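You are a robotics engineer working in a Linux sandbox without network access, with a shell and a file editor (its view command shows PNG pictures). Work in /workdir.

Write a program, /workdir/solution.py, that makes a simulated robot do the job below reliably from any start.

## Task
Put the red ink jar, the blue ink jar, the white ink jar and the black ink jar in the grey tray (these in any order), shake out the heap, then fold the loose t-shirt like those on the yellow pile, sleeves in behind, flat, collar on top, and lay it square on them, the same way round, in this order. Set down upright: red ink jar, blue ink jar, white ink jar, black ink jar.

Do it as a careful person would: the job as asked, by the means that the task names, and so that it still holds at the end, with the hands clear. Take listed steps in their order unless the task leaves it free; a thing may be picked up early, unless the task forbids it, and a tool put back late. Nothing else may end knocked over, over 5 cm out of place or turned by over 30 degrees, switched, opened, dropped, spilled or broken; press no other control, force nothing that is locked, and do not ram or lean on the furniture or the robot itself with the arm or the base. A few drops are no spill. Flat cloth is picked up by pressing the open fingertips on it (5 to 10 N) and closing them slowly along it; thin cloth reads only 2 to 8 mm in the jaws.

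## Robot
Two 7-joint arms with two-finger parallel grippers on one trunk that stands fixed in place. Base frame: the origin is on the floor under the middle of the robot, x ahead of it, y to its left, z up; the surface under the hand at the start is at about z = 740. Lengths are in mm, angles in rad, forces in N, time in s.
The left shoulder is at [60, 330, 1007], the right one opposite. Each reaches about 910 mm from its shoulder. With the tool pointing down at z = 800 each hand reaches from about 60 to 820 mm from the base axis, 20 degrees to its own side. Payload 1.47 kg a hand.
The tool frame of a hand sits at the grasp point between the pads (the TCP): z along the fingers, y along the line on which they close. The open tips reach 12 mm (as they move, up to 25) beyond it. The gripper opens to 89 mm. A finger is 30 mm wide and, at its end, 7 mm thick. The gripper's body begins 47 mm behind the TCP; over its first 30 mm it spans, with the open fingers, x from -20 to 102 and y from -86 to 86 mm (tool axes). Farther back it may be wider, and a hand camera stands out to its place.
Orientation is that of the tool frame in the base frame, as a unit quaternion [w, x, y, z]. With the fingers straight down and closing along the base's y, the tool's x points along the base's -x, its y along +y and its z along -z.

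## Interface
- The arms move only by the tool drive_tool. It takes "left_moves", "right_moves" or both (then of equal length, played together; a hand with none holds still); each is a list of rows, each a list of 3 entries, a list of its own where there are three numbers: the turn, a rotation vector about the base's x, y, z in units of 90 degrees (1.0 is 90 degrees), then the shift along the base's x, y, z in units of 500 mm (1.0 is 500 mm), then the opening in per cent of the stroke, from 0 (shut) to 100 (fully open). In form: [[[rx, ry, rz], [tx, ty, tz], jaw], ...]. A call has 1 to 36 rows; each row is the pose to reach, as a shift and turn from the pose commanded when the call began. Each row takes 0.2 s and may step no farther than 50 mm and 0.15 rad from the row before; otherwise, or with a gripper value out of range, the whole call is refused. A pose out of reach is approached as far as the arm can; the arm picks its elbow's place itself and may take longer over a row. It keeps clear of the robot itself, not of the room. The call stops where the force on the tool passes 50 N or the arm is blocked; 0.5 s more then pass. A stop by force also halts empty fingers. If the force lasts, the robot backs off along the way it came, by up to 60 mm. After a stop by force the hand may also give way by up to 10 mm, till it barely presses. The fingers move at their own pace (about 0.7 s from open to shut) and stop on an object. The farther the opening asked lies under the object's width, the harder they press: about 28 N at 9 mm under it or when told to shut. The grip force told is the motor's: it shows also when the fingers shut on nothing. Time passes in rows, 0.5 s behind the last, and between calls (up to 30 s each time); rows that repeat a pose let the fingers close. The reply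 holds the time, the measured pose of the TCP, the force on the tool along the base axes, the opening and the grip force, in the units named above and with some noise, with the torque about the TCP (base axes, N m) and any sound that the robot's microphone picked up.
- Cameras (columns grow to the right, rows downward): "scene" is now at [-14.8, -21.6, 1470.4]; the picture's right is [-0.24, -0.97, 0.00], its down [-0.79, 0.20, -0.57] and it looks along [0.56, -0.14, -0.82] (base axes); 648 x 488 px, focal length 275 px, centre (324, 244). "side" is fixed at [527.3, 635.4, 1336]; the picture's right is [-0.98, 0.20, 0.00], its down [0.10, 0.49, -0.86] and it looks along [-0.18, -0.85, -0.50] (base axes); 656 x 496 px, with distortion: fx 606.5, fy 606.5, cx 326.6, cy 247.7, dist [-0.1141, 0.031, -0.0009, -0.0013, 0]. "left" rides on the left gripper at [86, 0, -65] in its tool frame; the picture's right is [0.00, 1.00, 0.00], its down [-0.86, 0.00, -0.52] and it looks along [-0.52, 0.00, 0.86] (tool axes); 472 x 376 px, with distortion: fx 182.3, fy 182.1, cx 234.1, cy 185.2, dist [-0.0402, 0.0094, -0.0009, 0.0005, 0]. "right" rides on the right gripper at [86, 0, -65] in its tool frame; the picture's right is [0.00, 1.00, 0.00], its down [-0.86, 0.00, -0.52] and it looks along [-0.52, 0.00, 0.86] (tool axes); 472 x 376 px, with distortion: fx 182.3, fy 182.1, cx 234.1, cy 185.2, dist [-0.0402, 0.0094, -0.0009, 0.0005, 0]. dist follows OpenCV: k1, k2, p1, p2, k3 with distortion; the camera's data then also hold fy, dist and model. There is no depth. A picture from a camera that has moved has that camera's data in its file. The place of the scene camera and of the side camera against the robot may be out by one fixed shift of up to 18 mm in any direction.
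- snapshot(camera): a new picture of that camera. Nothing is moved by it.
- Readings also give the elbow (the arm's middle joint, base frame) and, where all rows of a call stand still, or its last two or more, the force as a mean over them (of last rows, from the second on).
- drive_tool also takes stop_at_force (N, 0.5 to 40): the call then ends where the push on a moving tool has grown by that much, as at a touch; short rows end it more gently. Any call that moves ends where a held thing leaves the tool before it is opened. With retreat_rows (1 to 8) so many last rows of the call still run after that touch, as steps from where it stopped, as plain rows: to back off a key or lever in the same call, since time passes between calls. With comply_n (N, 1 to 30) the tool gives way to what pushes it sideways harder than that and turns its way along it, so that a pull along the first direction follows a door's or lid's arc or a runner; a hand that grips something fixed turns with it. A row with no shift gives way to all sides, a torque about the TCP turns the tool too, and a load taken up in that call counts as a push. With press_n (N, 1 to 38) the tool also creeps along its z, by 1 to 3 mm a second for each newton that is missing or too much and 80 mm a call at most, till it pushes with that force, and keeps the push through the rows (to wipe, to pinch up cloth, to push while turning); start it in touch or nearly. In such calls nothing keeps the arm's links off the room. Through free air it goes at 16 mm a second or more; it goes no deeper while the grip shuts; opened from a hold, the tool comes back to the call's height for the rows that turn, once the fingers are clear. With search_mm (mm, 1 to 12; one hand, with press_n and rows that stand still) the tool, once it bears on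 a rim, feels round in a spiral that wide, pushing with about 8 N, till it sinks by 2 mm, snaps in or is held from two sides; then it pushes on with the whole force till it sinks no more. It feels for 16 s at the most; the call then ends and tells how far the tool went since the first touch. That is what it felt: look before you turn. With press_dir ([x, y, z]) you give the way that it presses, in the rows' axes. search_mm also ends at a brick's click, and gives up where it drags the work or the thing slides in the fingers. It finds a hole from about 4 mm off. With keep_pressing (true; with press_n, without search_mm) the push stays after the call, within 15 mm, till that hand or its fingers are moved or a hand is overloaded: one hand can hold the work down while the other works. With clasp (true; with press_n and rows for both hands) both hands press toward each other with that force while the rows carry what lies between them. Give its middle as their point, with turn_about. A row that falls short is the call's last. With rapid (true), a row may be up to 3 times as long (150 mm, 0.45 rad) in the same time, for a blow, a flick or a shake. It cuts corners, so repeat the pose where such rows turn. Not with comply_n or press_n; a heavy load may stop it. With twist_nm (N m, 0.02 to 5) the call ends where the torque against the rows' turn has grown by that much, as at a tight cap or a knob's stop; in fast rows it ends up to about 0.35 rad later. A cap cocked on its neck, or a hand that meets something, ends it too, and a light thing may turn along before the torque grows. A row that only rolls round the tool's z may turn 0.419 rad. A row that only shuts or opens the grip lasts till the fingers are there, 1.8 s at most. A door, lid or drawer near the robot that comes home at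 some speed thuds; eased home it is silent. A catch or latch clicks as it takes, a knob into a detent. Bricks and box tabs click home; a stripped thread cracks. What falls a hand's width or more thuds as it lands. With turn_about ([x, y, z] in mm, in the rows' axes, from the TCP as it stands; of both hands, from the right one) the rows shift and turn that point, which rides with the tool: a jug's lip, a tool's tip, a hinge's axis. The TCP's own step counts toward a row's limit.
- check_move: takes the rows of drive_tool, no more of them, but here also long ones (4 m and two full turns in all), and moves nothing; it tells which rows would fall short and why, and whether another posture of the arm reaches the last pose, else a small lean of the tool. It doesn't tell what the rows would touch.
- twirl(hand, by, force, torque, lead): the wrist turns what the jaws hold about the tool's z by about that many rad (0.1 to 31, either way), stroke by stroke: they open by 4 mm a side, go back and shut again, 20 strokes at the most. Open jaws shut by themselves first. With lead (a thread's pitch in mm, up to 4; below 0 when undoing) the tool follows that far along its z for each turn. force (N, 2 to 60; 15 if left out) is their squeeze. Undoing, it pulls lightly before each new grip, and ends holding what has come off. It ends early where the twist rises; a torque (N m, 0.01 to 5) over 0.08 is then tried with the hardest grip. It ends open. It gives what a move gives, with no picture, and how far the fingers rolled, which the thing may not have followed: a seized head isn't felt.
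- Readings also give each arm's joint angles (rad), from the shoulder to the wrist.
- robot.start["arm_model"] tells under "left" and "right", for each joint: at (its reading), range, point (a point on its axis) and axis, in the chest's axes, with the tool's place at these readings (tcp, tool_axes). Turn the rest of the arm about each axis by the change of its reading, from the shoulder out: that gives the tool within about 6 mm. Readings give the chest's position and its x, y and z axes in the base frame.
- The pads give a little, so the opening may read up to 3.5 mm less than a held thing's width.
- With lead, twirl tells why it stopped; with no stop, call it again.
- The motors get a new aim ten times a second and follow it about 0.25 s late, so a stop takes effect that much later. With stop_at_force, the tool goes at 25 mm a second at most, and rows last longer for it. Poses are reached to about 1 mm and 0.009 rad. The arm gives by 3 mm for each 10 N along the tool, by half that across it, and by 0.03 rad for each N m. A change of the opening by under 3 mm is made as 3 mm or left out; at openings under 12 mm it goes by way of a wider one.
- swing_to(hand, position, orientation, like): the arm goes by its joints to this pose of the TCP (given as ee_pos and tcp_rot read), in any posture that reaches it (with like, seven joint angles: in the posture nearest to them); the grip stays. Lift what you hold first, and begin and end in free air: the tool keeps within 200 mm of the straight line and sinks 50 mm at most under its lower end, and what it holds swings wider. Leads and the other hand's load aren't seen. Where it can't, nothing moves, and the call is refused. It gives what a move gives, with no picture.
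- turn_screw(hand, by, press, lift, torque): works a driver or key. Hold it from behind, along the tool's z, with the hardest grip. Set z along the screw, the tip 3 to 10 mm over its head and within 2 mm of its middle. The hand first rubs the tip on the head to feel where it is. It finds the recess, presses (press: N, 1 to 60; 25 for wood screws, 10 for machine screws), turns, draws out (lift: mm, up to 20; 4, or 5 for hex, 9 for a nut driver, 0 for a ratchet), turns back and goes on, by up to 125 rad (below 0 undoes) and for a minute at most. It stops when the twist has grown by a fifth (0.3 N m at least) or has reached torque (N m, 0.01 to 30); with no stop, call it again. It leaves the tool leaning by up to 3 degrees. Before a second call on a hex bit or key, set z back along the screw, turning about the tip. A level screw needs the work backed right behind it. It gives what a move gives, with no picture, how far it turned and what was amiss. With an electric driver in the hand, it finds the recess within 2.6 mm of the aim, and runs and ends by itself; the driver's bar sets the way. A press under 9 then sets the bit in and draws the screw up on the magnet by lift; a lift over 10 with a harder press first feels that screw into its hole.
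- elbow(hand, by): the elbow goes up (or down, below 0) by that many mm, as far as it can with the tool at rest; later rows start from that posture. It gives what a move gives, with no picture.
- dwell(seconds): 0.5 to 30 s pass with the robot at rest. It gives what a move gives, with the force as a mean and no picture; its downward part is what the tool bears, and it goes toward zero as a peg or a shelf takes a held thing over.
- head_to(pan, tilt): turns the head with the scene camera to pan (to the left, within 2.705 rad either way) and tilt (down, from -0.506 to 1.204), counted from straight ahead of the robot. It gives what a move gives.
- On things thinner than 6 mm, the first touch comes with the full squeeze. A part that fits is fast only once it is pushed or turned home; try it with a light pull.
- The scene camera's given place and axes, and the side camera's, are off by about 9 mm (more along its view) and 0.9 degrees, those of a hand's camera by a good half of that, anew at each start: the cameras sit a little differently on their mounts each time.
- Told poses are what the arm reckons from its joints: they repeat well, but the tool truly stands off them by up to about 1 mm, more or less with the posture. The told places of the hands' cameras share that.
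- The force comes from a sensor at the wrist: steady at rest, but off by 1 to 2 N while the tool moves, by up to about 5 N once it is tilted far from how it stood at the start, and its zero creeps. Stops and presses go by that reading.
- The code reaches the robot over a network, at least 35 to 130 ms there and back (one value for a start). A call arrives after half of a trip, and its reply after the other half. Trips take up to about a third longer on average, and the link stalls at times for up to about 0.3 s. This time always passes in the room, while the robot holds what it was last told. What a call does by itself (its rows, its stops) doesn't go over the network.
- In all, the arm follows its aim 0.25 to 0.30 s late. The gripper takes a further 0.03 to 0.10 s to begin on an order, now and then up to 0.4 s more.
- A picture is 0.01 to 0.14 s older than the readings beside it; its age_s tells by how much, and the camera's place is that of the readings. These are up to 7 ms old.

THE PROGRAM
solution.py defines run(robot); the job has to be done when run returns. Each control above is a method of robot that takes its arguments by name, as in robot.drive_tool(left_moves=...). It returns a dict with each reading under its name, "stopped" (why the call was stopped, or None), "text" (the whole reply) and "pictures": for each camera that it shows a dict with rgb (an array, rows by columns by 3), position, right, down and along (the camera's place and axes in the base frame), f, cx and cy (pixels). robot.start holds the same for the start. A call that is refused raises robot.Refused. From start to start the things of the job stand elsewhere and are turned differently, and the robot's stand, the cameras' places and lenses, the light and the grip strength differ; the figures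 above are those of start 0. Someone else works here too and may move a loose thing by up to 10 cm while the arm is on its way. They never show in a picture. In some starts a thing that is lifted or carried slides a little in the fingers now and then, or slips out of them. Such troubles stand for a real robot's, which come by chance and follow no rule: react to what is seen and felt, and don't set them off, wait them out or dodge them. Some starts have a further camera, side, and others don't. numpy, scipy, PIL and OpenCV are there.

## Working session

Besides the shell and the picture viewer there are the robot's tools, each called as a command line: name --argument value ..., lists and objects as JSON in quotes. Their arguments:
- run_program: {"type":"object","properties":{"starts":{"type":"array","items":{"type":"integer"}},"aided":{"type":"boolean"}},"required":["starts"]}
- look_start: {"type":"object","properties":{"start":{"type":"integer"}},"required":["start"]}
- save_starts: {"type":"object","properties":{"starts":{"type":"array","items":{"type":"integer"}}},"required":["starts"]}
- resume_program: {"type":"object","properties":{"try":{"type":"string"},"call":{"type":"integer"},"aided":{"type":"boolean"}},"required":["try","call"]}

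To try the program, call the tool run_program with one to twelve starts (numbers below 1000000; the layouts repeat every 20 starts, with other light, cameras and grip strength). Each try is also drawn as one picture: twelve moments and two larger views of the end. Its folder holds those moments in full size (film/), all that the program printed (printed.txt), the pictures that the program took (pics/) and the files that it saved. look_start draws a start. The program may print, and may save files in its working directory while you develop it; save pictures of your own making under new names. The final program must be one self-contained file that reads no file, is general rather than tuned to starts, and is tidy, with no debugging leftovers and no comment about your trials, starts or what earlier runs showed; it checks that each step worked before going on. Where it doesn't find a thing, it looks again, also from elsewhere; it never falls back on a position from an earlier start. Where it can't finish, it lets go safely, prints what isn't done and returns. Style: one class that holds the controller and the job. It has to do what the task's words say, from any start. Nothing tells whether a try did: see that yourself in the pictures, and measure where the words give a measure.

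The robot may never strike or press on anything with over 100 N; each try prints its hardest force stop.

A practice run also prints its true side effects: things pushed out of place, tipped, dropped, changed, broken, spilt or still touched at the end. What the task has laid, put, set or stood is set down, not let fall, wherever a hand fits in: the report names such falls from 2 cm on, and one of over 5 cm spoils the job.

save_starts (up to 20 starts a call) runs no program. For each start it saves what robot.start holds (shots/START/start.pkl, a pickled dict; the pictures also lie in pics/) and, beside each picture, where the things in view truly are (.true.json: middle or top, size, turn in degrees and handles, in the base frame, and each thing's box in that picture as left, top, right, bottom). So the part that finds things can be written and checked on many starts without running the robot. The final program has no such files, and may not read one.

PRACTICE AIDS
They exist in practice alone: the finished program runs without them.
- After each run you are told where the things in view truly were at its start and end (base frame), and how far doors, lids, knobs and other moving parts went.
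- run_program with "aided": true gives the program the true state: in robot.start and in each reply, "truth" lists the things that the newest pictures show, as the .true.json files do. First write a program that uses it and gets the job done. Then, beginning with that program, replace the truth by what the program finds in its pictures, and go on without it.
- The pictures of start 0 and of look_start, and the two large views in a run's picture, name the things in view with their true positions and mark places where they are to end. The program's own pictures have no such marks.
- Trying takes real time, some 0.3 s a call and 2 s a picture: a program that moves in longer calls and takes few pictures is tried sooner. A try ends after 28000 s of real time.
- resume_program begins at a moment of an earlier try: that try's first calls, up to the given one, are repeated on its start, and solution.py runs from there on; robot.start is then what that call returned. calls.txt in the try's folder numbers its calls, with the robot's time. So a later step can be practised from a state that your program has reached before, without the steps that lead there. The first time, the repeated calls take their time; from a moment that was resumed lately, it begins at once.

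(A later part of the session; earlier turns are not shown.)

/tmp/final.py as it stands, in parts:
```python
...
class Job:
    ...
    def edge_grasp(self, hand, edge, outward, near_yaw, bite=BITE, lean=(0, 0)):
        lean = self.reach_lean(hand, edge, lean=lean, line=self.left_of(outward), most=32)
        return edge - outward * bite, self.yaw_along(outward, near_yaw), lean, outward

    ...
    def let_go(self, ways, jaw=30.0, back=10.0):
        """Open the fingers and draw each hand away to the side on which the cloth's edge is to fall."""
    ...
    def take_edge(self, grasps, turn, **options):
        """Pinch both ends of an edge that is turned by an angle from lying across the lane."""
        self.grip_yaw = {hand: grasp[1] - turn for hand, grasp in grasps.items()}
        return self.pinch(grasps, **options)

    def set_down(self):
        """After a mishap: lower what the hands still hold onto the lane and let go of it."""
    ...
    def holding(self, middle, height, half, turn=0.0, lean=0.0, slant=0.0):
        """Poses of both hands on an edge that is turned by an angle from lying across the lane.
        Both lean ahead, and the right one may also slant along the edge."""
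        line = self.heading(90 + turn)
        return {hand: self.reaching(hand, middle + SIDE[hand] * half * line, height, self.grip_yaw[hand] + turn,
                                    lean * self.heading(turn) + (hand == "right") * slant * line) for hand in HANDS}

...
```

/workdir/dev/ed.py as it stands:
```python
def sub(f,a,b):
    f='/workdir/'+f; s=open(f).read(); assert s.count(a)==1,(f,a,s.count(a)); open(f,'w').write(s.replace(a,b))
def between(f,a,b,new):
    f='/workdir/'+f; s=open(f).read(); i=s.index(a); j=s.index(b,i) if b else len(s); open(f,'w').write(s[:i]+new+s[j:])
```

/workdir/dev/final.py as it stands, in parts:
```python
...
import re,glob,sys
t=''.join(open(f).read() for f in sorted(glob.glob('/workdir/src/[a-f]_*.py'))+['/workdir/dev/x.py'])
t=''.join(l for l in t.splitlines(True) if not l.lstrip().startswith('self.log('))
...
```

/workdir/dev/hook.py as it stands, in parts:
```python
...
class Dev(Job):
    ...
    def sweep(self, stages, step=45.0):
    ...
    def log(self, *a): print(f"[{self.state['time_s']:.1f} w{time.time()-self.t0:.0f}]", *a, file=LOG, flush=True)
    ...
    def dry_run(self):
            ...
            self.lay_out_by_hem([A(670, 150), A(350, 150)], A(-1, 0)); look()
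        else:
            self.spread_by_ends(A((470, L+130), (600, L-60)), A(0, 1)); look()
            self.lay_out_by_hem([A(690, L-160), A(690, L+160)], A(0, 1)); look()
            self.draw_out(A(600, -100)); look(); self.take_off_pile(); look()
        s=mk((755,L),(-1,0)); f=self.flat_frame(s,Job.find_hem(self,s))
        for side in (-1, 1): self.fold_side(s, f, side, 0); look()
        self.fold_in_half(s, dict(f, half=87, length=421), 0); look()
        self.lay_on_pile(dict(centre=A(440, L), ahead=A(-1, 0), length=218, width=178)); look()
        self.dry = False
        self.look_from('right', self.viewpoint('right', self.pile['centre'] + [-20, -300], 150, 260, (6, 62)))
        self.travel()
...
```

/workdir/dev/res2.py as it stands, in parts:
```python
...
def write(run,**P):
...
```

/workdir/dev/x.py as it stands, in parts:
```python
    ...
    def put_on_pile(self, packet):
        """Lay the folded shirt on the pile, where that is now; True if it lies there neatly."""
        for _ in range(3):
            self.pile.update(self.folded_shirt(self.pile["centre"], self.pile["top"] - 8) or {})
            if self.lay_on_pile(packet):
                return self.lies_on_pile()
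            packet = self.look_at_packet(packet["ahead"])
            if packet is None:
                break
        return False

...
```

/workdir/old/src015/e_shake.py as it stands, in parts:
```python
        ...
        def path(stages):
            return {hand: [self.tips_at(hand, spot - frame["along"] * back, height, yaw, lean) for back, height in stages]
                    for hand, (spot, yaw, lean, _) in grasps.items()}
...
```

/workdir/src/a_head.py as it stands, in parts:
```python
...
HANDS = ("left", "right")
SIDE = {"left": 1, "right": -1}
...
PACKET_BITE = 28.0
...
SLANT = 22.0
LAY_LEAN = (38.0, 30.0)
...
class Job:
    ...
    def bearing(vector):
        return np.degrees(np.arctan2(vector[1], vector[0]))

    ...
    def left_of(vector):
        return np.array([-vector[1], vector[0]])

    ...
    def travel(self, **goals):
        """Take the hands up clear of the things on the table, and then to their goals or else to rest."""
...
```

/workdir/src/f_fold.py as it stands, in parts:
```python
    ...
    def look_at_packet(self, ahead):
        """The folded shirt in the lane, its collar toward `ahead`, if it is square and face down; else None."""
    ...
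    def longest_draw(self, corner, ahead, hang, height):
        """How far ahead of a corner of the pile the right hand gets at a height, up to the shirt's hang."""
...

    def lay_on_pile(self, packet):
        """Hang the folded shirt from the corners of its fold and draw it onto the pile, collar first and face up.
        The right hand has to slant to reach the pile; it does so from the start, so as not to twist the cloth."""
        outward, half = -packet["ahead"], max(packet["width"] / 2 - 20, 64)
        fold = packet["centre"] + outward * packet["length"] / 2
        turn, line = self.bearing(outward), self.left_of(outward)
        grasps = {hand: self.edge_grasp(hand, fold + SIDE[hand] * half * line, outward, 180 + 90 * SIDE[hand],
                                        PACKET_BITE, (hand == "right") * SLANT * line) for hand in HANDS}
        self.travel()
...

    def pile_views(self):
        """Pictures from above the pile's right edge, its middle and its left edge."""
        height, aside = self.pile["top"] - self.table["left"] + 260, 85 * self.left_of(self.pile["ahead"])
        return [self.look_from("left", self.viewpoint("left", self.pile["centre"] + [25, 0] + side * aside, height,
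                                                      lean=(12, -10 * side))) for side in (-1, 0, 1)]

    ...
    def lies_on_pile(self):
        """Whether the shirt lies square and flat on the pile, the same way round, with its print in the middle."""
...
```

```bash
cd /workdir; sed -n 52,78p dev/hook.py; cat dev/ed.py; grep -h "pinch<take_edge" -A0 runs/022*/log.txt runs/016*/log.txt | grep -E "L \[.*, 2[67][0-9], 0, 0\]" | awk 'NR%2==0' | grep -oE " o[0-9.]+" | paste - - | head -60 | tr '\n' ';'
```

```text
        return super().sweep(stages, step)
    def do_lay(self):
        (l, _), (r, _) = map(self.tips, HANDS); line = self.unit(l - r); out = -self.left_of(line)
        for h in HANDS: self.aim[h] = self.measured(h, 180 + 90 * SIDE[h], 0); self.aim[h][2] -= 0.3 * self.state[h + '_ft_force'][2]
        packet = dict(ahead=-out, length=self.P['L'], width=np.linalg.norm(l - r) + 40, centre=(l + r) / 2 + out * (PACKET_BITE - self.P['L'] / 2))
        self.log('packet', self.brief(packet))
        travel = self.travel
        def take(grasps, turn, **o):
            self.grip_yaw = {h: g[1] - turn for h, g in grasps.items()}; self.travel = travel; return True
        self.travel = lambda **k: True; self.take_edge = take
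        self.lay_on_pile(packet); self.log('RESULT', self.lies_on_pile())
    def peek(self, what):
        self.snapshot('scene'); self.log('PEEK', what, [self.tips(h)[0].round().tolist() + [round(self.tips(h)[1])] for h in HANDS], self.tr())
        try: self.robot.snapshot(camera='side')
        except Exception: pass
    def do_all(self):
        self.tidy_shirt(); self.side_look()
    def tidy_shirt(self):
        P = self.P
        if P.get('dry'): return self.dry_run()
        if P.get('mess'):
            s = self.look_at_shirt(); self.log('AGAIN')
            xy = s['centre'] + P['mess']
            self.travel(left=self.tips_at('left', xy, 160, 180))
            if self.pinch({'left': (xy, 180, np.zeros(2), np.zeros(2))}, jaw=60, height=P.get('mh', 4), over=140):
                self.move({'left': [self.raised('left', 420)]}); self.set_down()
        super().tidy_shirt(); self.side_look()
def sub(f,a,b):
    f='/workdir/'+f; s=open(f).read(); assert s.count(a)==1,(f,a,s.count(a)); open(f,'w').write(s.replace(a,b))
def between(f,a,b,new):
    f='/workdir/'+f; s=open(f).read(); i=s.index(a); j=s.index(b,i) if b else len(s); open(f,'w').write(s[:i]+new+s[j:])
 o2.8	 o2.4; o7.2	 o6.8; o2.0	 o2.8; o35.7	 o36.8; o49.6	 o50.0; o49.6	 o49.6; o36.3	 o34.9; o50.4	 o50.0; o36.1	 o36.1; o50.4	 o50.4; o35.6	 o34.3; o50.4	 o50.4; o3.2	 o2.9; o36.0	 o38.2; o2.7	 o2.4; o7.7	 o6.5; o2.4	 o2.0; o6.5	 o6.5; o3.2	 o2.4; o6.4	 o7.6; o2.8	 o2.8; o35.9	 o36.3; o49.6	 o50.4; o35.7	 o36.8; o49.6	 o50.4; o35.7	 o35.7; o49.6	 o50.0; o36.0	 o36.0; o50.4	 o50.4; o36.0	 o36.0; o49.6	 o50.4; o2.7	 o2.7; o6.8	 o8.1; o2.4	 o2.7; o8.1	 o7.3; o3.2	 o3.2; o35.5	 o34.6; o49.6	 o50.6; o2.4	 o2.9; o7.7	 o6.4; o3.3	 o3.3; o5.3	 o2.4; o36.3	 o36.1; o50.4	 o49.9; o3.9	 o3.7; o0.7	 o0.0; o3.7	 o2.3; o36.0	 o36.8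; o49.7	 o50.1; o45.1	 o44.7; o35.9	 o36.3; o49.6	 o50.4; o50.4	 o50.0; o36.0	 o36.0; o50.0	 o50.0; o49.7	 o50.4; o36.5	 o35.6; o49.7	 o50.5; o49.6	 o50.4; o36.4	 o36.4;
```

```bash
cd /workdir; cp -r src old/src025; python - <<'EOF'
import sys; sys.path.insert(0,'dev')
from ed import sub, between
between('src/f_fold.py','    def lay_on_pile(self, packet):','    def pile_views','''    def lay_on_pile(self, packet, bite, thinnest):
        """Hang the folded shirt from the corners of its fold and draw it onto the pile, collar first and face up.
        A thin pinch has missed the inner layers, which would swing out, and is let go again.
        The right hand has to slant to reach the pile; it does so from the start, so as not to twist the cloth."""
        outward, half = -packet["ahead"], max(packet["width"] / 2 - 20, 64)
        fold = packet["centre"] + outward * packet["length"] / 2
        turn, line = self.bearing(outward), self.left_of(outward)
        grasps = {hand: self.edge_grasp(hand, fold + SIDE[hand] * half * line, outward, 180 + 90 * SIDE[hand],
                                        bite, (hand == "right") * SLANT * line) for hand in HANDS}
        self.travel()
        if not self.take_edge(grasps, turn, jaw=bite + 22, height=3, over=80):
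            return False
        if min(map(self.opening, HANDS)) < thinnest:
            self.let_go(dict.fromkeys(HANDS, outward), back=0)
            return False
        hang, top = packet["length"] - bite, self.pile["top"] - self.table["left"]
        high = hang + top + self.P.get('high', 40)
        lift = [self.holding(fold - outward * (bite + 0.4 * hang * part), high * part, half, turn,
                             LAY_LEAN[0] * part, SLANT) for part in (0.1, 0.3, 0.65, 1)]
        ahead, turn = self.pile["ahead"], self.bearing(self.pile["ahead"])
        near = self.pile["centre"] - ahead * (packet["length"] / 2 - bite + 8)
        draw = self.longest_draw(near - self.left_of(ahead) * half, ahead, hang, hang + top)
        self.log('  run', round(draw), round(hang))
        if not self.sweep(lift + [self.holding(near + ahead * draw, high, half, turn, LAY_LEAN[0], SLANT)] * 6):
            self.set_down()
            return False
        self.sweep([self.holding(near + ahead * min(draw, hang * (1 - part)),
                                 top + 5 + hang * (1 - part) + 10 * np.sin(np.pi * part), half, turn,
                                 np.interp(part, [0, 1], LAY_LEAN), SLANT) for part in np.arange(0, 11) / 10])
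        self.let_go(dict.fromkeys(HANDS, -ahead), 30, back=15)
        return True

''')
sub('dev/x.py','''        for _ in range(3):
            self.pile.update''','''        for deeper, thinnest in ((0, 5.0), (3, 5.0), (6, 0.0), (6, 0.0)):
            self.pile.update''')
sub('dev/x.py','self.lay_on_pile(packet):','self.lay_on_pile(packet, PACKET_BITE + deeper, thinnest):')
sub('dev/hook.py',"self.travel = travel; return True","self.travel = travel; del self.take_edge; return True")
sub('dev/hook.py',"self.lay_on_pile(packet); self.log('RESULT', self.lies_on_pile())","self.lay_on_pile(packet, 28, 5); packet = self.look_at_packet(packet['ahead']); self.lay_on_pile(packet, 28 + self.P['deeper'], 0); self.log('RESULT', self.lies_on_pile())")
sub('dev/hook.py',"length=218, width=178)); look()","length=218, width=178), 28, 0); look()")
EOF
python -c "import sys; sys.path.insert(0,'/workdir/dev'); import res2; res2.write('024_start120', peek=[[4],[]], deeper=3)" | cut -c1-100
```

```text
{'table': {'left': 739.8, 'right': 739.8}, 'mount': {'right': [0, 0, 0, 0, 0, 0], 'left': [3.1559958
```

resume_program --try "024_start120" --call 216 --aided true

```text
start 120: the program ran to its end; ended at 385 s after 34 calls; force stops 0; side effects: none; picture: runs/026_start120/film.png
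truly, at the start (base frame, mm): red ink jar middle [425.0, -236.0, 774.0], turned -179.0 degrees; jar tray top [556.0, -274.0, 753.0], turned -89.0 degrees; blue ink jar middle [426.0, -316.0, 774.0], turned -139.0 degrees; white ink jar middle [353.0, -237.0, 774.0], turned -99.0 degrees; black ink jar middle [354.0, -317.0, 774.0], turned -59.0 degrees; yellow t-shirt middle [539.0, 93.0, 772.0], its own corners (two of the hem, then the upper outer ends) [[460.0, 89.0, 741.0], [532.0, 97.0, 741.0], [588.0, -5.0, 741.0], [484.0, 170.0, 741.0]], the middle of its top edge [623.0, 71.0, 745.0], 21% lying open; jar board middle [476.0, -275.0, 744.0], turned -89.0 degrees; grey tray middle [556.0, -274.0, 761.0], turned -89.0 degrees
truly, at the end (base frame, mm): red ink jar middle [589.0, -243.0, 778.0], turned -180.0 degrees; jar tray top [556.0, -274.0, 753.0], turned -89.0 degrees; blue ink jar middle [593.0, -311.0, 778.0], turned -139.0 degrees; white ink jar middle [522.0, -242.0, 778.0], turned -99.0 degrees; black ink jar middle [523.0, -315.0, 778.0], turned -59.0 degrees; yellow t-shirt middle [508.0, 424.0, 795.0], its own corners (two of the hem, then the upper outer ends) [[546.0, 510.0, 793.0], [573.0, 401.0, 790.0], [533.0, 367.0, 807.0], [532.0, 469.0, 788.0]], the middle of its top edge [630.0, 442.0, 765.0], 29% lying open; folded yellow t-shirt middle [508.0, 424.0, 771.0], turned -75.0 degrees; folded yellow t-shirt middle [518.0, 436.0, 750.0], turned -78.0 degrees; jar board middle [476.0, -275.0, 744.0], turned -89.0 degrees; grey tray middle [556.0, -274.0, 761.0], turned -89.0 degrees; striped hand towel middle [823.0, 512.0, 757.0], its own corners [[772.0, 412.0, 743.0], [753.0, 554.0, 741.0], [864.0, 548.0, 791.0], [892.0, 472.0, 741.0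]], 36% lying open
```

```bash
cd /workdir; cat runs/026_start120/log.txt | cut -c1-480 | tail -32; ls runs/026_start120/pics; python - <<'EOF'
from PIL import Image; import glob
f=sorted(glob.glob('/workdir/runs/026_start120/pics/*left.png'))
ims=[Image.open(x) for x in f[:1]+f[-4:]]+[Image.open(sorted(glob.glob('/workdir/runs/026_start120/pics/*side.png'))[-1]).resize((472,376))]
W=Image.new('RGB',(472*3,376*2))
for i,im in enumerate(ims): W.paste(im,(i%3*472,i//3*376))
W.save('/tmp/a.png')
EOF
```

```text
[337.6 w0] RESTORED {'table': {'left': 739.8, 'right': 739.8}, 'mount': {'right': [0, 0, 0, 0, 0, 0], 'left': [3.155995816153449, 0.21933142214266976, -7.822301165772824, 0.5985013248341637, 0.20015979108688658, 0.10386604329118736]}, 'pile': {'centre': [508.847902383353, 425.74837956157216], 'ahead': [0.9605686362577798, 0.2780429733653941], 'width': 177.60329952161925, 'length': 211.4787219792591, 'top': 780}, 'lane': 60.0, 'edges': (-190, 310)}
[337.6 w0] P {'peek': [[4], []], 'deeper': 3, 'L': 216.26557839047513}
[337.6 w0] pile {'centre': [508.8, 425.7], 'ahead': [0.961, 0.278], 'width': 177.6, 'length': 211.5, 'top': 780}
[337.6 w0] lane 60.0 (-190, 310)
[337.6 w0] packet {'ahead': [-1.0, -0.029], 'length': 216.3, 'width': 171.3, 'centre': [427.5, 62.8]}
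[339.1 w19]     let_go<lay_on_pile ok | L [516, 133, 833, 272, 0, 0] F[-0.1, 0.4, -0.7] o30.0 g0.0 E[185, 293, 1275] | R [523, -11, 836, 92, -1, 22] F[0.6, 1.2, 0.4] o29.5 g0.1 E[208, -272, 1259]  
[344.1 w28]     swing ok r [470, -250, 1000, 180, 0, 0] 0.3 3.4 [55, -326, 1305] [0.1, -0.2, 0.1, 2.2, 0.0, 1.2, 0.2] 
[346.6 w32]     swing ok l [478, 60, 1190, 180, 11, 0] 1.1 2.5 [102, 299, 1300] [0.3, -0.0, 0.4, 1.4, -0.1, 1.5, 0.6] 
[349.0 w38] half {'area': 35980.9, 'centre': [421.7, 62.8], 'ahead': [-1.0, -0.025], 'width': 174.1, 'length': 216.7} {'centre': [433.0, 61.0, 753.0], 'corners': [[318.0, 137.0, 751.0], [320.0, -27.0, 744.0], [536.0, -11.0, 760.0], [520.0, 152.0, 744.0]], 'top_z': 777.0, 'own_corners': [[333.0, 95.0, 760.0], [354.0, 35.0, 757.0], [440.0, 5.0, 751.0], [438.0, 82.0, 751.0]], 'lies_open': 0.27, 'neck': [313.0, 52.0, 742.0]}
[349.0 w38]   misfit 3 174 217
[350.9 w41]     swing ok l [470, 340, 1000, 180, 0, 0] 1.3 1.9 [47, 330, 1304] [-0.0, -0.2, -0.0, 2.2, 0.0, 1.2, -0.0] 
[354.1 w53]     pinch<take_edge ok | L [524, 132, 779, 271, 0, 0] F[0.0, 0.3, -0.3] o52.8 g0.2 E[218, 285, 1255] | R [528, -10, 782, 91, 0, 22] F[0.5, 0.9, 0.5] o53.5 g0.1 E[236, -263, 1237]  
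[355.9 w87]     pinch<take_edge ok | L [500, 131, 773, 271, 0, 0] F[1.3, -0.8, 7.1] o4.5 g27.6 E[207, 285, 1262] | R [503, -10, 774, 91, 0, 22] F[2.0, 1.8, 4.5] o6.8 g27.8 E[228, -265, 1244]  
[355.9 w87]   run 166 186
[358.4 w129]     lay_on_pile<do_lay ok | L [407, 130, 1029, 271, 38, 1] F[-1.9, -1.2, 0.5] o4.0 g27.9 E[-78, 360, 1269] | R [411, -13, 1031, 91, 37, 23] F[2.4, -0.1, -0.7] o6.8 g27.8 E[-38, -333, 1288]  
[358.4 w131] PEEK (1, 4) [[423.0, 130.0, 266], [426.0, -4.0, 266]] {'centre': [429.0, 62.0, 924.0], 'corners': [[386.0, -23.0, 870.0], [442.0, -23.0, 816.0], [454.0, 138.0, 835.0], [394.0, 152.0, 867.0]], 'top_z': 1032.0, 'own_corners': [[425.0, 127.0, 828.0], [422.0, 25.0, 853.0], [434.0, 4.0, 924.0], [433.0, 93.0, 908.0]], 'lies_open': 0.08, 'neck': [445.0, 49.0, 795.0]}
[362.7 w204]     lay_on_pile<do_lay ok | L [552, 508, 1029, 286, 37, 11] F[-0.9, -1.3, 0.2] o4.0 g28.7 E[31, 366, 1301] | R [590, 368, 1028, 106, 40, 43] F[2.8, 0.7, -0.8] o6.5 g27.9 E[204, -92, 1113]  
[362.7 w207] PEEK (1, 10) [[567.0, 512.0, 266], [605.0, 384.0, 266]] {'centre': [592.0, 447.0, 927.0], 'corners': [[533.0, 522.0, 868.0], [573.0, 353.0, 875.0], [632.0, 370.0, 835.0], [599.0, 525.0, 874.0]], 'top_z': 1035.0, 'own_corners': [[569.0, 510.0, 828.0], [595.0, 408.0, 858.0], [612.0, 393.0, 927.0], [584.0, 479.0, 907.0]], 'lies_open': 0.09, 'neck': [624.0, 436.0, 799.0]}
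[365.9 w261]     lay_on_pile<do_lay ok | L [398, 463, 813, 286, 30, 8] F[1.2, -1.2, 7.2] o4.0 g27.5 E[78, 349, 1304] | R [437, 326, 815, 106, 23, 29] F[3.7, 1.0, 2.9] o6.8 g27.3 E[126, -76, 1148]  
[365.9 w264] PEEK (2, 11) [[408.0, 466.0, 45], [445.0, 338.0, 45]] {'centre': [508.0, 425.0, 795.0], 'corners': [[409.0, 495.0, 784.0], [443.0, 314.0, 805.0], [649.0, 379.0, 778.0], [609.0, 532.0, 780.0]], 'top_z': 817.0, 'own_corners': [[544.0, 511.0, 794.0], [571.0, 402.0, 790.0], [532.0, 368.0, 806.0], [531.0, 470.0, 789.0]], 'lies_open': 0.28, 'neck': [630.0, 445.0, 768.0]}
[367.6 w294]     let_go<lay_on_pile ok | L [367, 454, 882, 286, 29, 8] F[-0.9, -0.3, 0.4] o30.0 g0.1 E[-83, 320, 1268] | R [407, 317, 883, 106, 23, 29] F[2.7, -0.6, -0.2] o29.5 g0.1 E[92, -99, 1192]  
[372.2 w302]     swing ok r [470, -250, 1000, 180, 0, 0] 0.8 3.7 [55, -325, 1305] [0.1, -0.2, 0.1, 2.2, 0.0, 1.2, 0.2] 
[375.3 w307]     swing ok l [463, 426, 988, 180, 12, 0] 0.4 3.1 [10, 321, 1300] [-0.2, -0.3, -0.0, 2.4, 0.0, 0.9, -0.3] 
[377.0 w311] laid {'area': 38353.5, 'centre': [513.8, 429.6], 'ahead': [0.961, 0.275], 'width': 184.0, 'length': 228.0} {'centre': [508.0, 424.0, 795.0], 'corners': [[392.0, 469.0, 792.0], [434.0, 314.0, 800.0], [649.0, 377.0, 776.0], [611.0, 529.0, 776.0]], 'top_z': 818.0, 'own_corners': [[546.0, 510.0, 793.0], [573.0, 401.0, 790.0], [533.0, 367.0, 807.0], [532.0, 469.0, 788.0]], 'lies_open': 0.29, 'neck': [630.0, 442.0, 765.0]} {'centre': [518.0, 436.0, 750.0], 'size': [189
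[377.0 w311]   misfit 7 184 228
[377.0 w311]   aside -1
[378.6 w313]     swing ok l [487, 357, 960, 180, 12, 10] 0.6 1.6 [32, 324, 1303] [-0.1, -0.3, 0.1, 2.4, -0.2, 0.8, 0.1] 
[381.0 w317]     swing ok l [463, 426, 959, 180, 12, 0] 0.6 1.4 [20, 323, 1302] [-0.2, -0.3, -0.0, 2.4, 0.1, 0.8, -0.3] 
[383.4 w321]     swing ok l [440, 495, 960, 180, 12, -10] 0.6 1.3 [38, 327, 1304] [-0.4, -0.2, -0.1, 2.4, 0.3, 0.9, -0.7] 
[384.5 w323]   overhang 5 16
[384.5 w323]   thick 1.0 [29.5 35.5 38.5 38.5] 38.0
[384.5 w323] RESULT True
261_left.json
261_left.png
268_scene.json
268_scene.png
269_side.json
269_side.png
271_scene.json
271_scene.png
272_side.json
272_side.png
274_scene.json
274_scene.png
275_side.json
275_side.png
281_left.json
281_left.png
284_left.json
284_left.png
287_left.json
287_left.png
290_left.json
290_left.png
```

View /tmp/a.png

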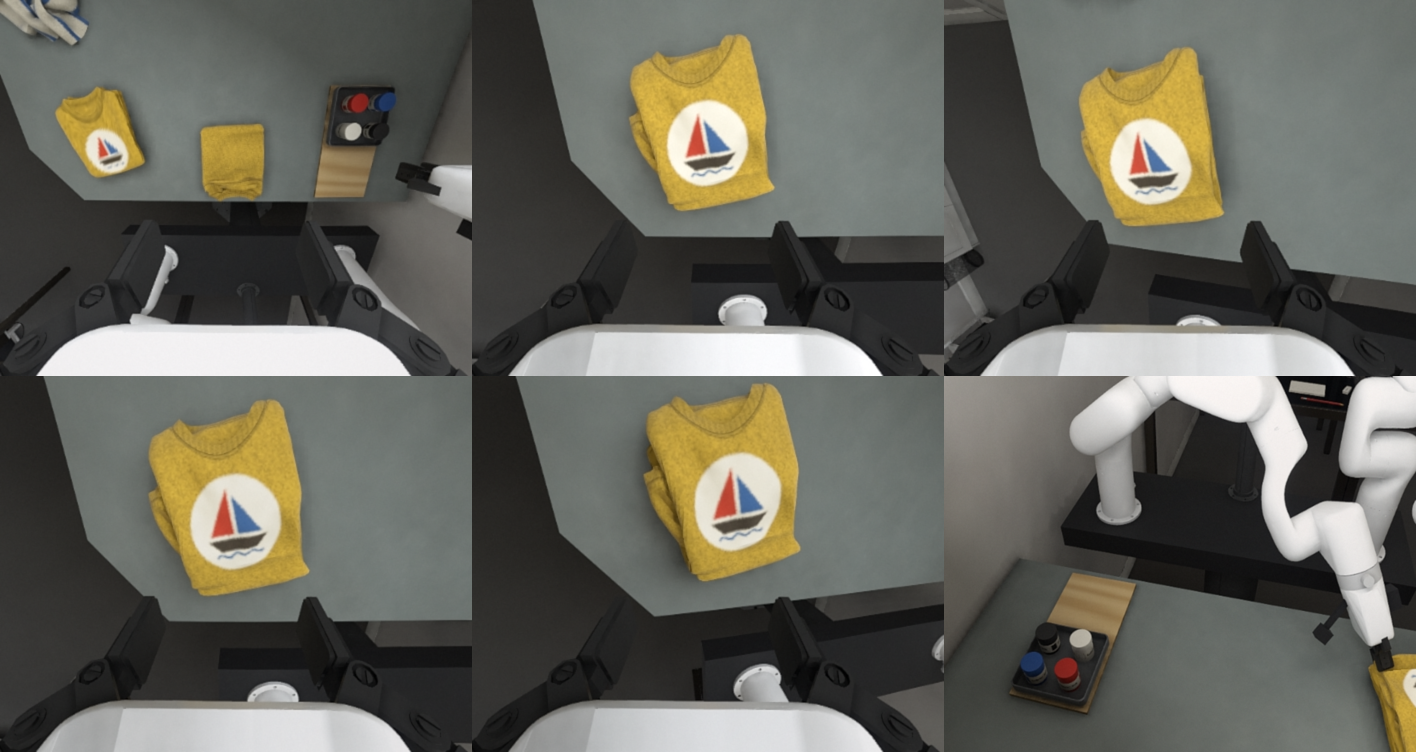

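```bash
cd /workdir; python -c "import sys; sys.path.insert(0,'/workdir/dev'); import res2; res2.write('024_start120', deeper=7, high=25)" | cut -c1-100
```

```text
{'table': {'left': 739.8, 'right': 739.8}, 'mount': {'right': [0, 0, 0, 0, 0, 0], 'left': [3.1559958
```

resume_program --try "024_start120" --call 216 --aided true

```text
start 120: the program ran to its end; ended at 382 s after 27 calls; force stops 0; side effects: none; picture: runs/027_start120/film.png
truly, at the start (base frame, mm): red ink jar middle [425.0, -236.0, 774.0], turned -179.0 degrees; jar tray top [556.0, -274.0, 753.0], turned -89.0 degrees; blue ink jar middle [426.0, -316.0, 774.0], turned -139.0 degrees; white ink jar middle [353.0, -237.0, 774.0], turned -99.0 degrees; black ink jar middle [354.0, -317.0, 774.0], turned -59.0 degrees; yellow t-shirt middle [539.0, 93.0, 772.0], its own corners (two of the hem, then the upper outer ends) [[460.0, 89.0, 741.0], [532.0, 97.0, 741.0], [588.0, -5.0, 741.0], [484.0, 170.0, 741.0]], the middle of its top edge [623.0, 71.0, 745.0], 21% lying open; jar board middle [476.0, -275.0, 744.0], turned -89.0 degrees; grey tray middle [556.0, -274.0, 761.0], turned -89.0 degrees
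truly, at the end (base frame, mm): red ink jar middle [589.0, -243.0, 778.0], turned -180.0 degrees; jar tray top [556.0, -274.0, 753.0], turned -89.0 degrees; blue ink jar middle [593.0, -311.0, 778.0], turned -139.0 degrees; white ink jar middle [522.0, -242.0, 778.0], turned -99.0 degrees; black ink jar middle [523.0, -315.0, 778.0], turned -59.0 degrees; yellow t-shirt middle [507.0, 420.0, 796.0], its own corners (two of the hem, then the upper outer ends) [[561.0, 523.0, 791.0], [579.0, 388.0, 790.0], [545.0, 368.0, 806.0], [523.0, 462.0, 796.0]], the middle of its top edge [626.0, 442.0, 779.0], 28% lying open; folded yellow t-shirt middle [504.0, 419.0, 771.0], turned -78.0 degrees; folded yellow t-shirt middle [515.0, 432.0, 750.0], turned -80.0 degrees; jar board middle [476.0, -275.0, 744.0], turned -89.0 degrees; grey tray middle [556.0, -274.0, 761.0], turned -89.0 degrees; striped hand towel middle [823.0, 512.0, 757.0], its own corners [[772.0, 412.0, 743.0], [753.0, 554.0, 741.0], [864.0, 548.0, 791.0], [892.0, 472.0, 741.0]], 36% lying open
```

```bash
cd /workdir; cat runs/027_start120/log.txt | cut -c1-480 | tail -22; python - <<'EOF'
from PIL import Image; import glob
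f=sorted(glob.glob('/workdir/runs/027_start120/pics/*left.png'))
ims=[Image.open(x) for x in f[-4:]]
W=Image.new('RGB',(472*2,376*2))
for i,im in enumerate(ims): W.paste(im,(i%2*472,i//2*376))
W.save('/tmp/a.png')
EOF
```

```text
[343.3 w19]     swing ok r [470, -250, 1000, 180, 0, 0] 1.3 2.6 [54, -327, 1305] [0.1, -0.2, 0.1, 2.2, 0.0, 1.2, 0.2] 
[345.7 w22]     swing ok l [478, 60, 1190, 180, 11, 0] 0.9 2.4 [103, 299, 1300] [0.3, 0.0, 0.4, 1.4, -0.1, 1.5, 0.6] 
[348.2 w26] half {'area': 35958.4, 'centre': [421.4, 62.6], 'ahead': [-1.0, -0.029], 'width': 174.4, 'length': 216.5} {'centre': [433.0, 61.0, 753.0], 'corners': [[318.0, 137.0, 751.0], [321.0, -27.0, 744.0], [536.0, -11.0, 759.0], [520.0, 152.0, 744.0]], 'top_z': 777.0, 'own_corners': [[333.0, 94.0, 760.0], [355.0, 35.0, 757.0], [440.0, 5.0, 751.0], [438.0, 82.0, 751.0]], 'lies_open': 0.27, 'neck': [314.0, 52.0, 742.0]}
[348.2 w26]   misfit 3 174 216
[350.2 w29]     swing ok l [470, 340, 1000, 180, 0, 0] 0.7 2.0 [47, 330, 1304] [-0.0, -0.2, -0.0, 2.2, -0.0, 1.2, -0.0] 
[353.3 w36]     pinch<take_edge ok | L [521, 132, 779, 271, 0, 0] F[-0.5, 0.1, 0.4] o57.2 g0.0 E[217, 285, 1256] | R [526, -10, 782, 92, -1, 22] F[0.9, 1.1, 0.5] o57.2 g0.2 E[235, -263, 1238]  
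[355.1 w58]     pinch<take_edge ok | L [496, 131, 773, 272, 0, 0] F[1.6, -0.8, 6.8] o5.5 g27.9 E[205, 285, 1263] | R [498, -11, 773, 92, -1, 22] F[1.9, 1.6, 3.8] o6.8 g27.8 E[227, -265, 1245]  
[355.1 w58]   run 161 181
[360.7 w126]     lay_on_pile<do_lay ok | L [552, 508, 1009, 286, 37, 10] F[-0.8, -1.1, -0.1] o4.8 g27.7 E[40, 364, 1302] | R [591, 368, 1009, 106, 39, 43] F[3.1, 0.4, -0.7] o6.5 g27.7 E[209, -93, 1109]  
[363.6 w179]     lay_on_pile<do_lay ok | L [402, 465, 813, 286, 30, 8] F[1.4, -1.1, 5.3] o4.8 g28.1 E[81, 351, 1303] | R [440, 326, 814, 106, 23, 29] F[3.1, 0.6, 2.6] o6.8 g27.4 E[131, -77, 1147]  
[365.2 w195]     let_go<lay_on_pile ok | L [371, 456, 882, 286, 29, 8] F[-1.3, -0.1, -0.5] o29.5 g0.1 E[-77, 321, 1271] | R [411, 318, 885, 106, 23, 29] F[2.3, -0.2, 0.0] o29.5 g0.0 E[98, -101, 1193]  
[369.9 w201]     swing ok r [470, -250, 1000, 180, 0, 0] 0.6 3.7 [55, -325, 1305] [0.1, -0.2, 0.1, 2.2, 0.0, 1.2, 0.2] 
[372.9 w206]     swing ok l [463, 426, 988, 180, 12, 0] 0.5 3.0 [12, 320, 1301] [-0.2, -0.3, -0.0, 2.4, 0.1, 0.9, -0.3] 
[374.3 w209] laid {'area': 38094.8, 'centre': [509.8, 427.1], 'ahead': [0.977, 0.215], 'width': 180.7, 'length': 224.2} {'centre': [507.0, 420.0, 796.0], 'corners': [[389.0, 468.0, 797.0], [429.0, 315.0, 800.0], [644.0, 366.0, 773.0], [593.0, 519.0, 788.0]], 'top_z': 818.0, 'own_corners': [[561.0, 523.0, 791.0], [579.0, 388.0, 790.0], [545.0, 368.0, 806.0], [523.0, 462.0, 796.0]], 'lies_open': 0.28, 'neck': [626.0, 442.0, 779.0]} {'centre': [515.0, 432.0, 750.0], 'size': [189
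[374.3 w209]   misfit 4 181 224
[374.3 w209]   aside -5
[375.9 w211]     swing ok l [487, 357, 960, 180, 12, 10] 0.7 1.6 [32, 324, 1303] [-0.1, -0.3, 0.1, 2.4, -0.2, 0.8, 0.1] 
[378.4 w215]     swing ok l [463, 426, 959, 180, 12, 0] 0.6 1.4 [20, 323, 1302] [-0.2, -0.3, -0.0, 2.4, 0.1, 0.8, -0.3] 
[380.8 w220]     swing ok l [440, 495, 960, 180, 12, -10] 1.0 1.4 [39, 327, 1304] [-0.4, -0.2, -0.1, 2.4, 0.3, 1.0, -0.7] 
[381.8 w222]   overhang 10 10
[381.8 w222]   thick 1.0 [29.5 35.5 37.  38.5] 38.0
[381.8 w222] RESULT True
```

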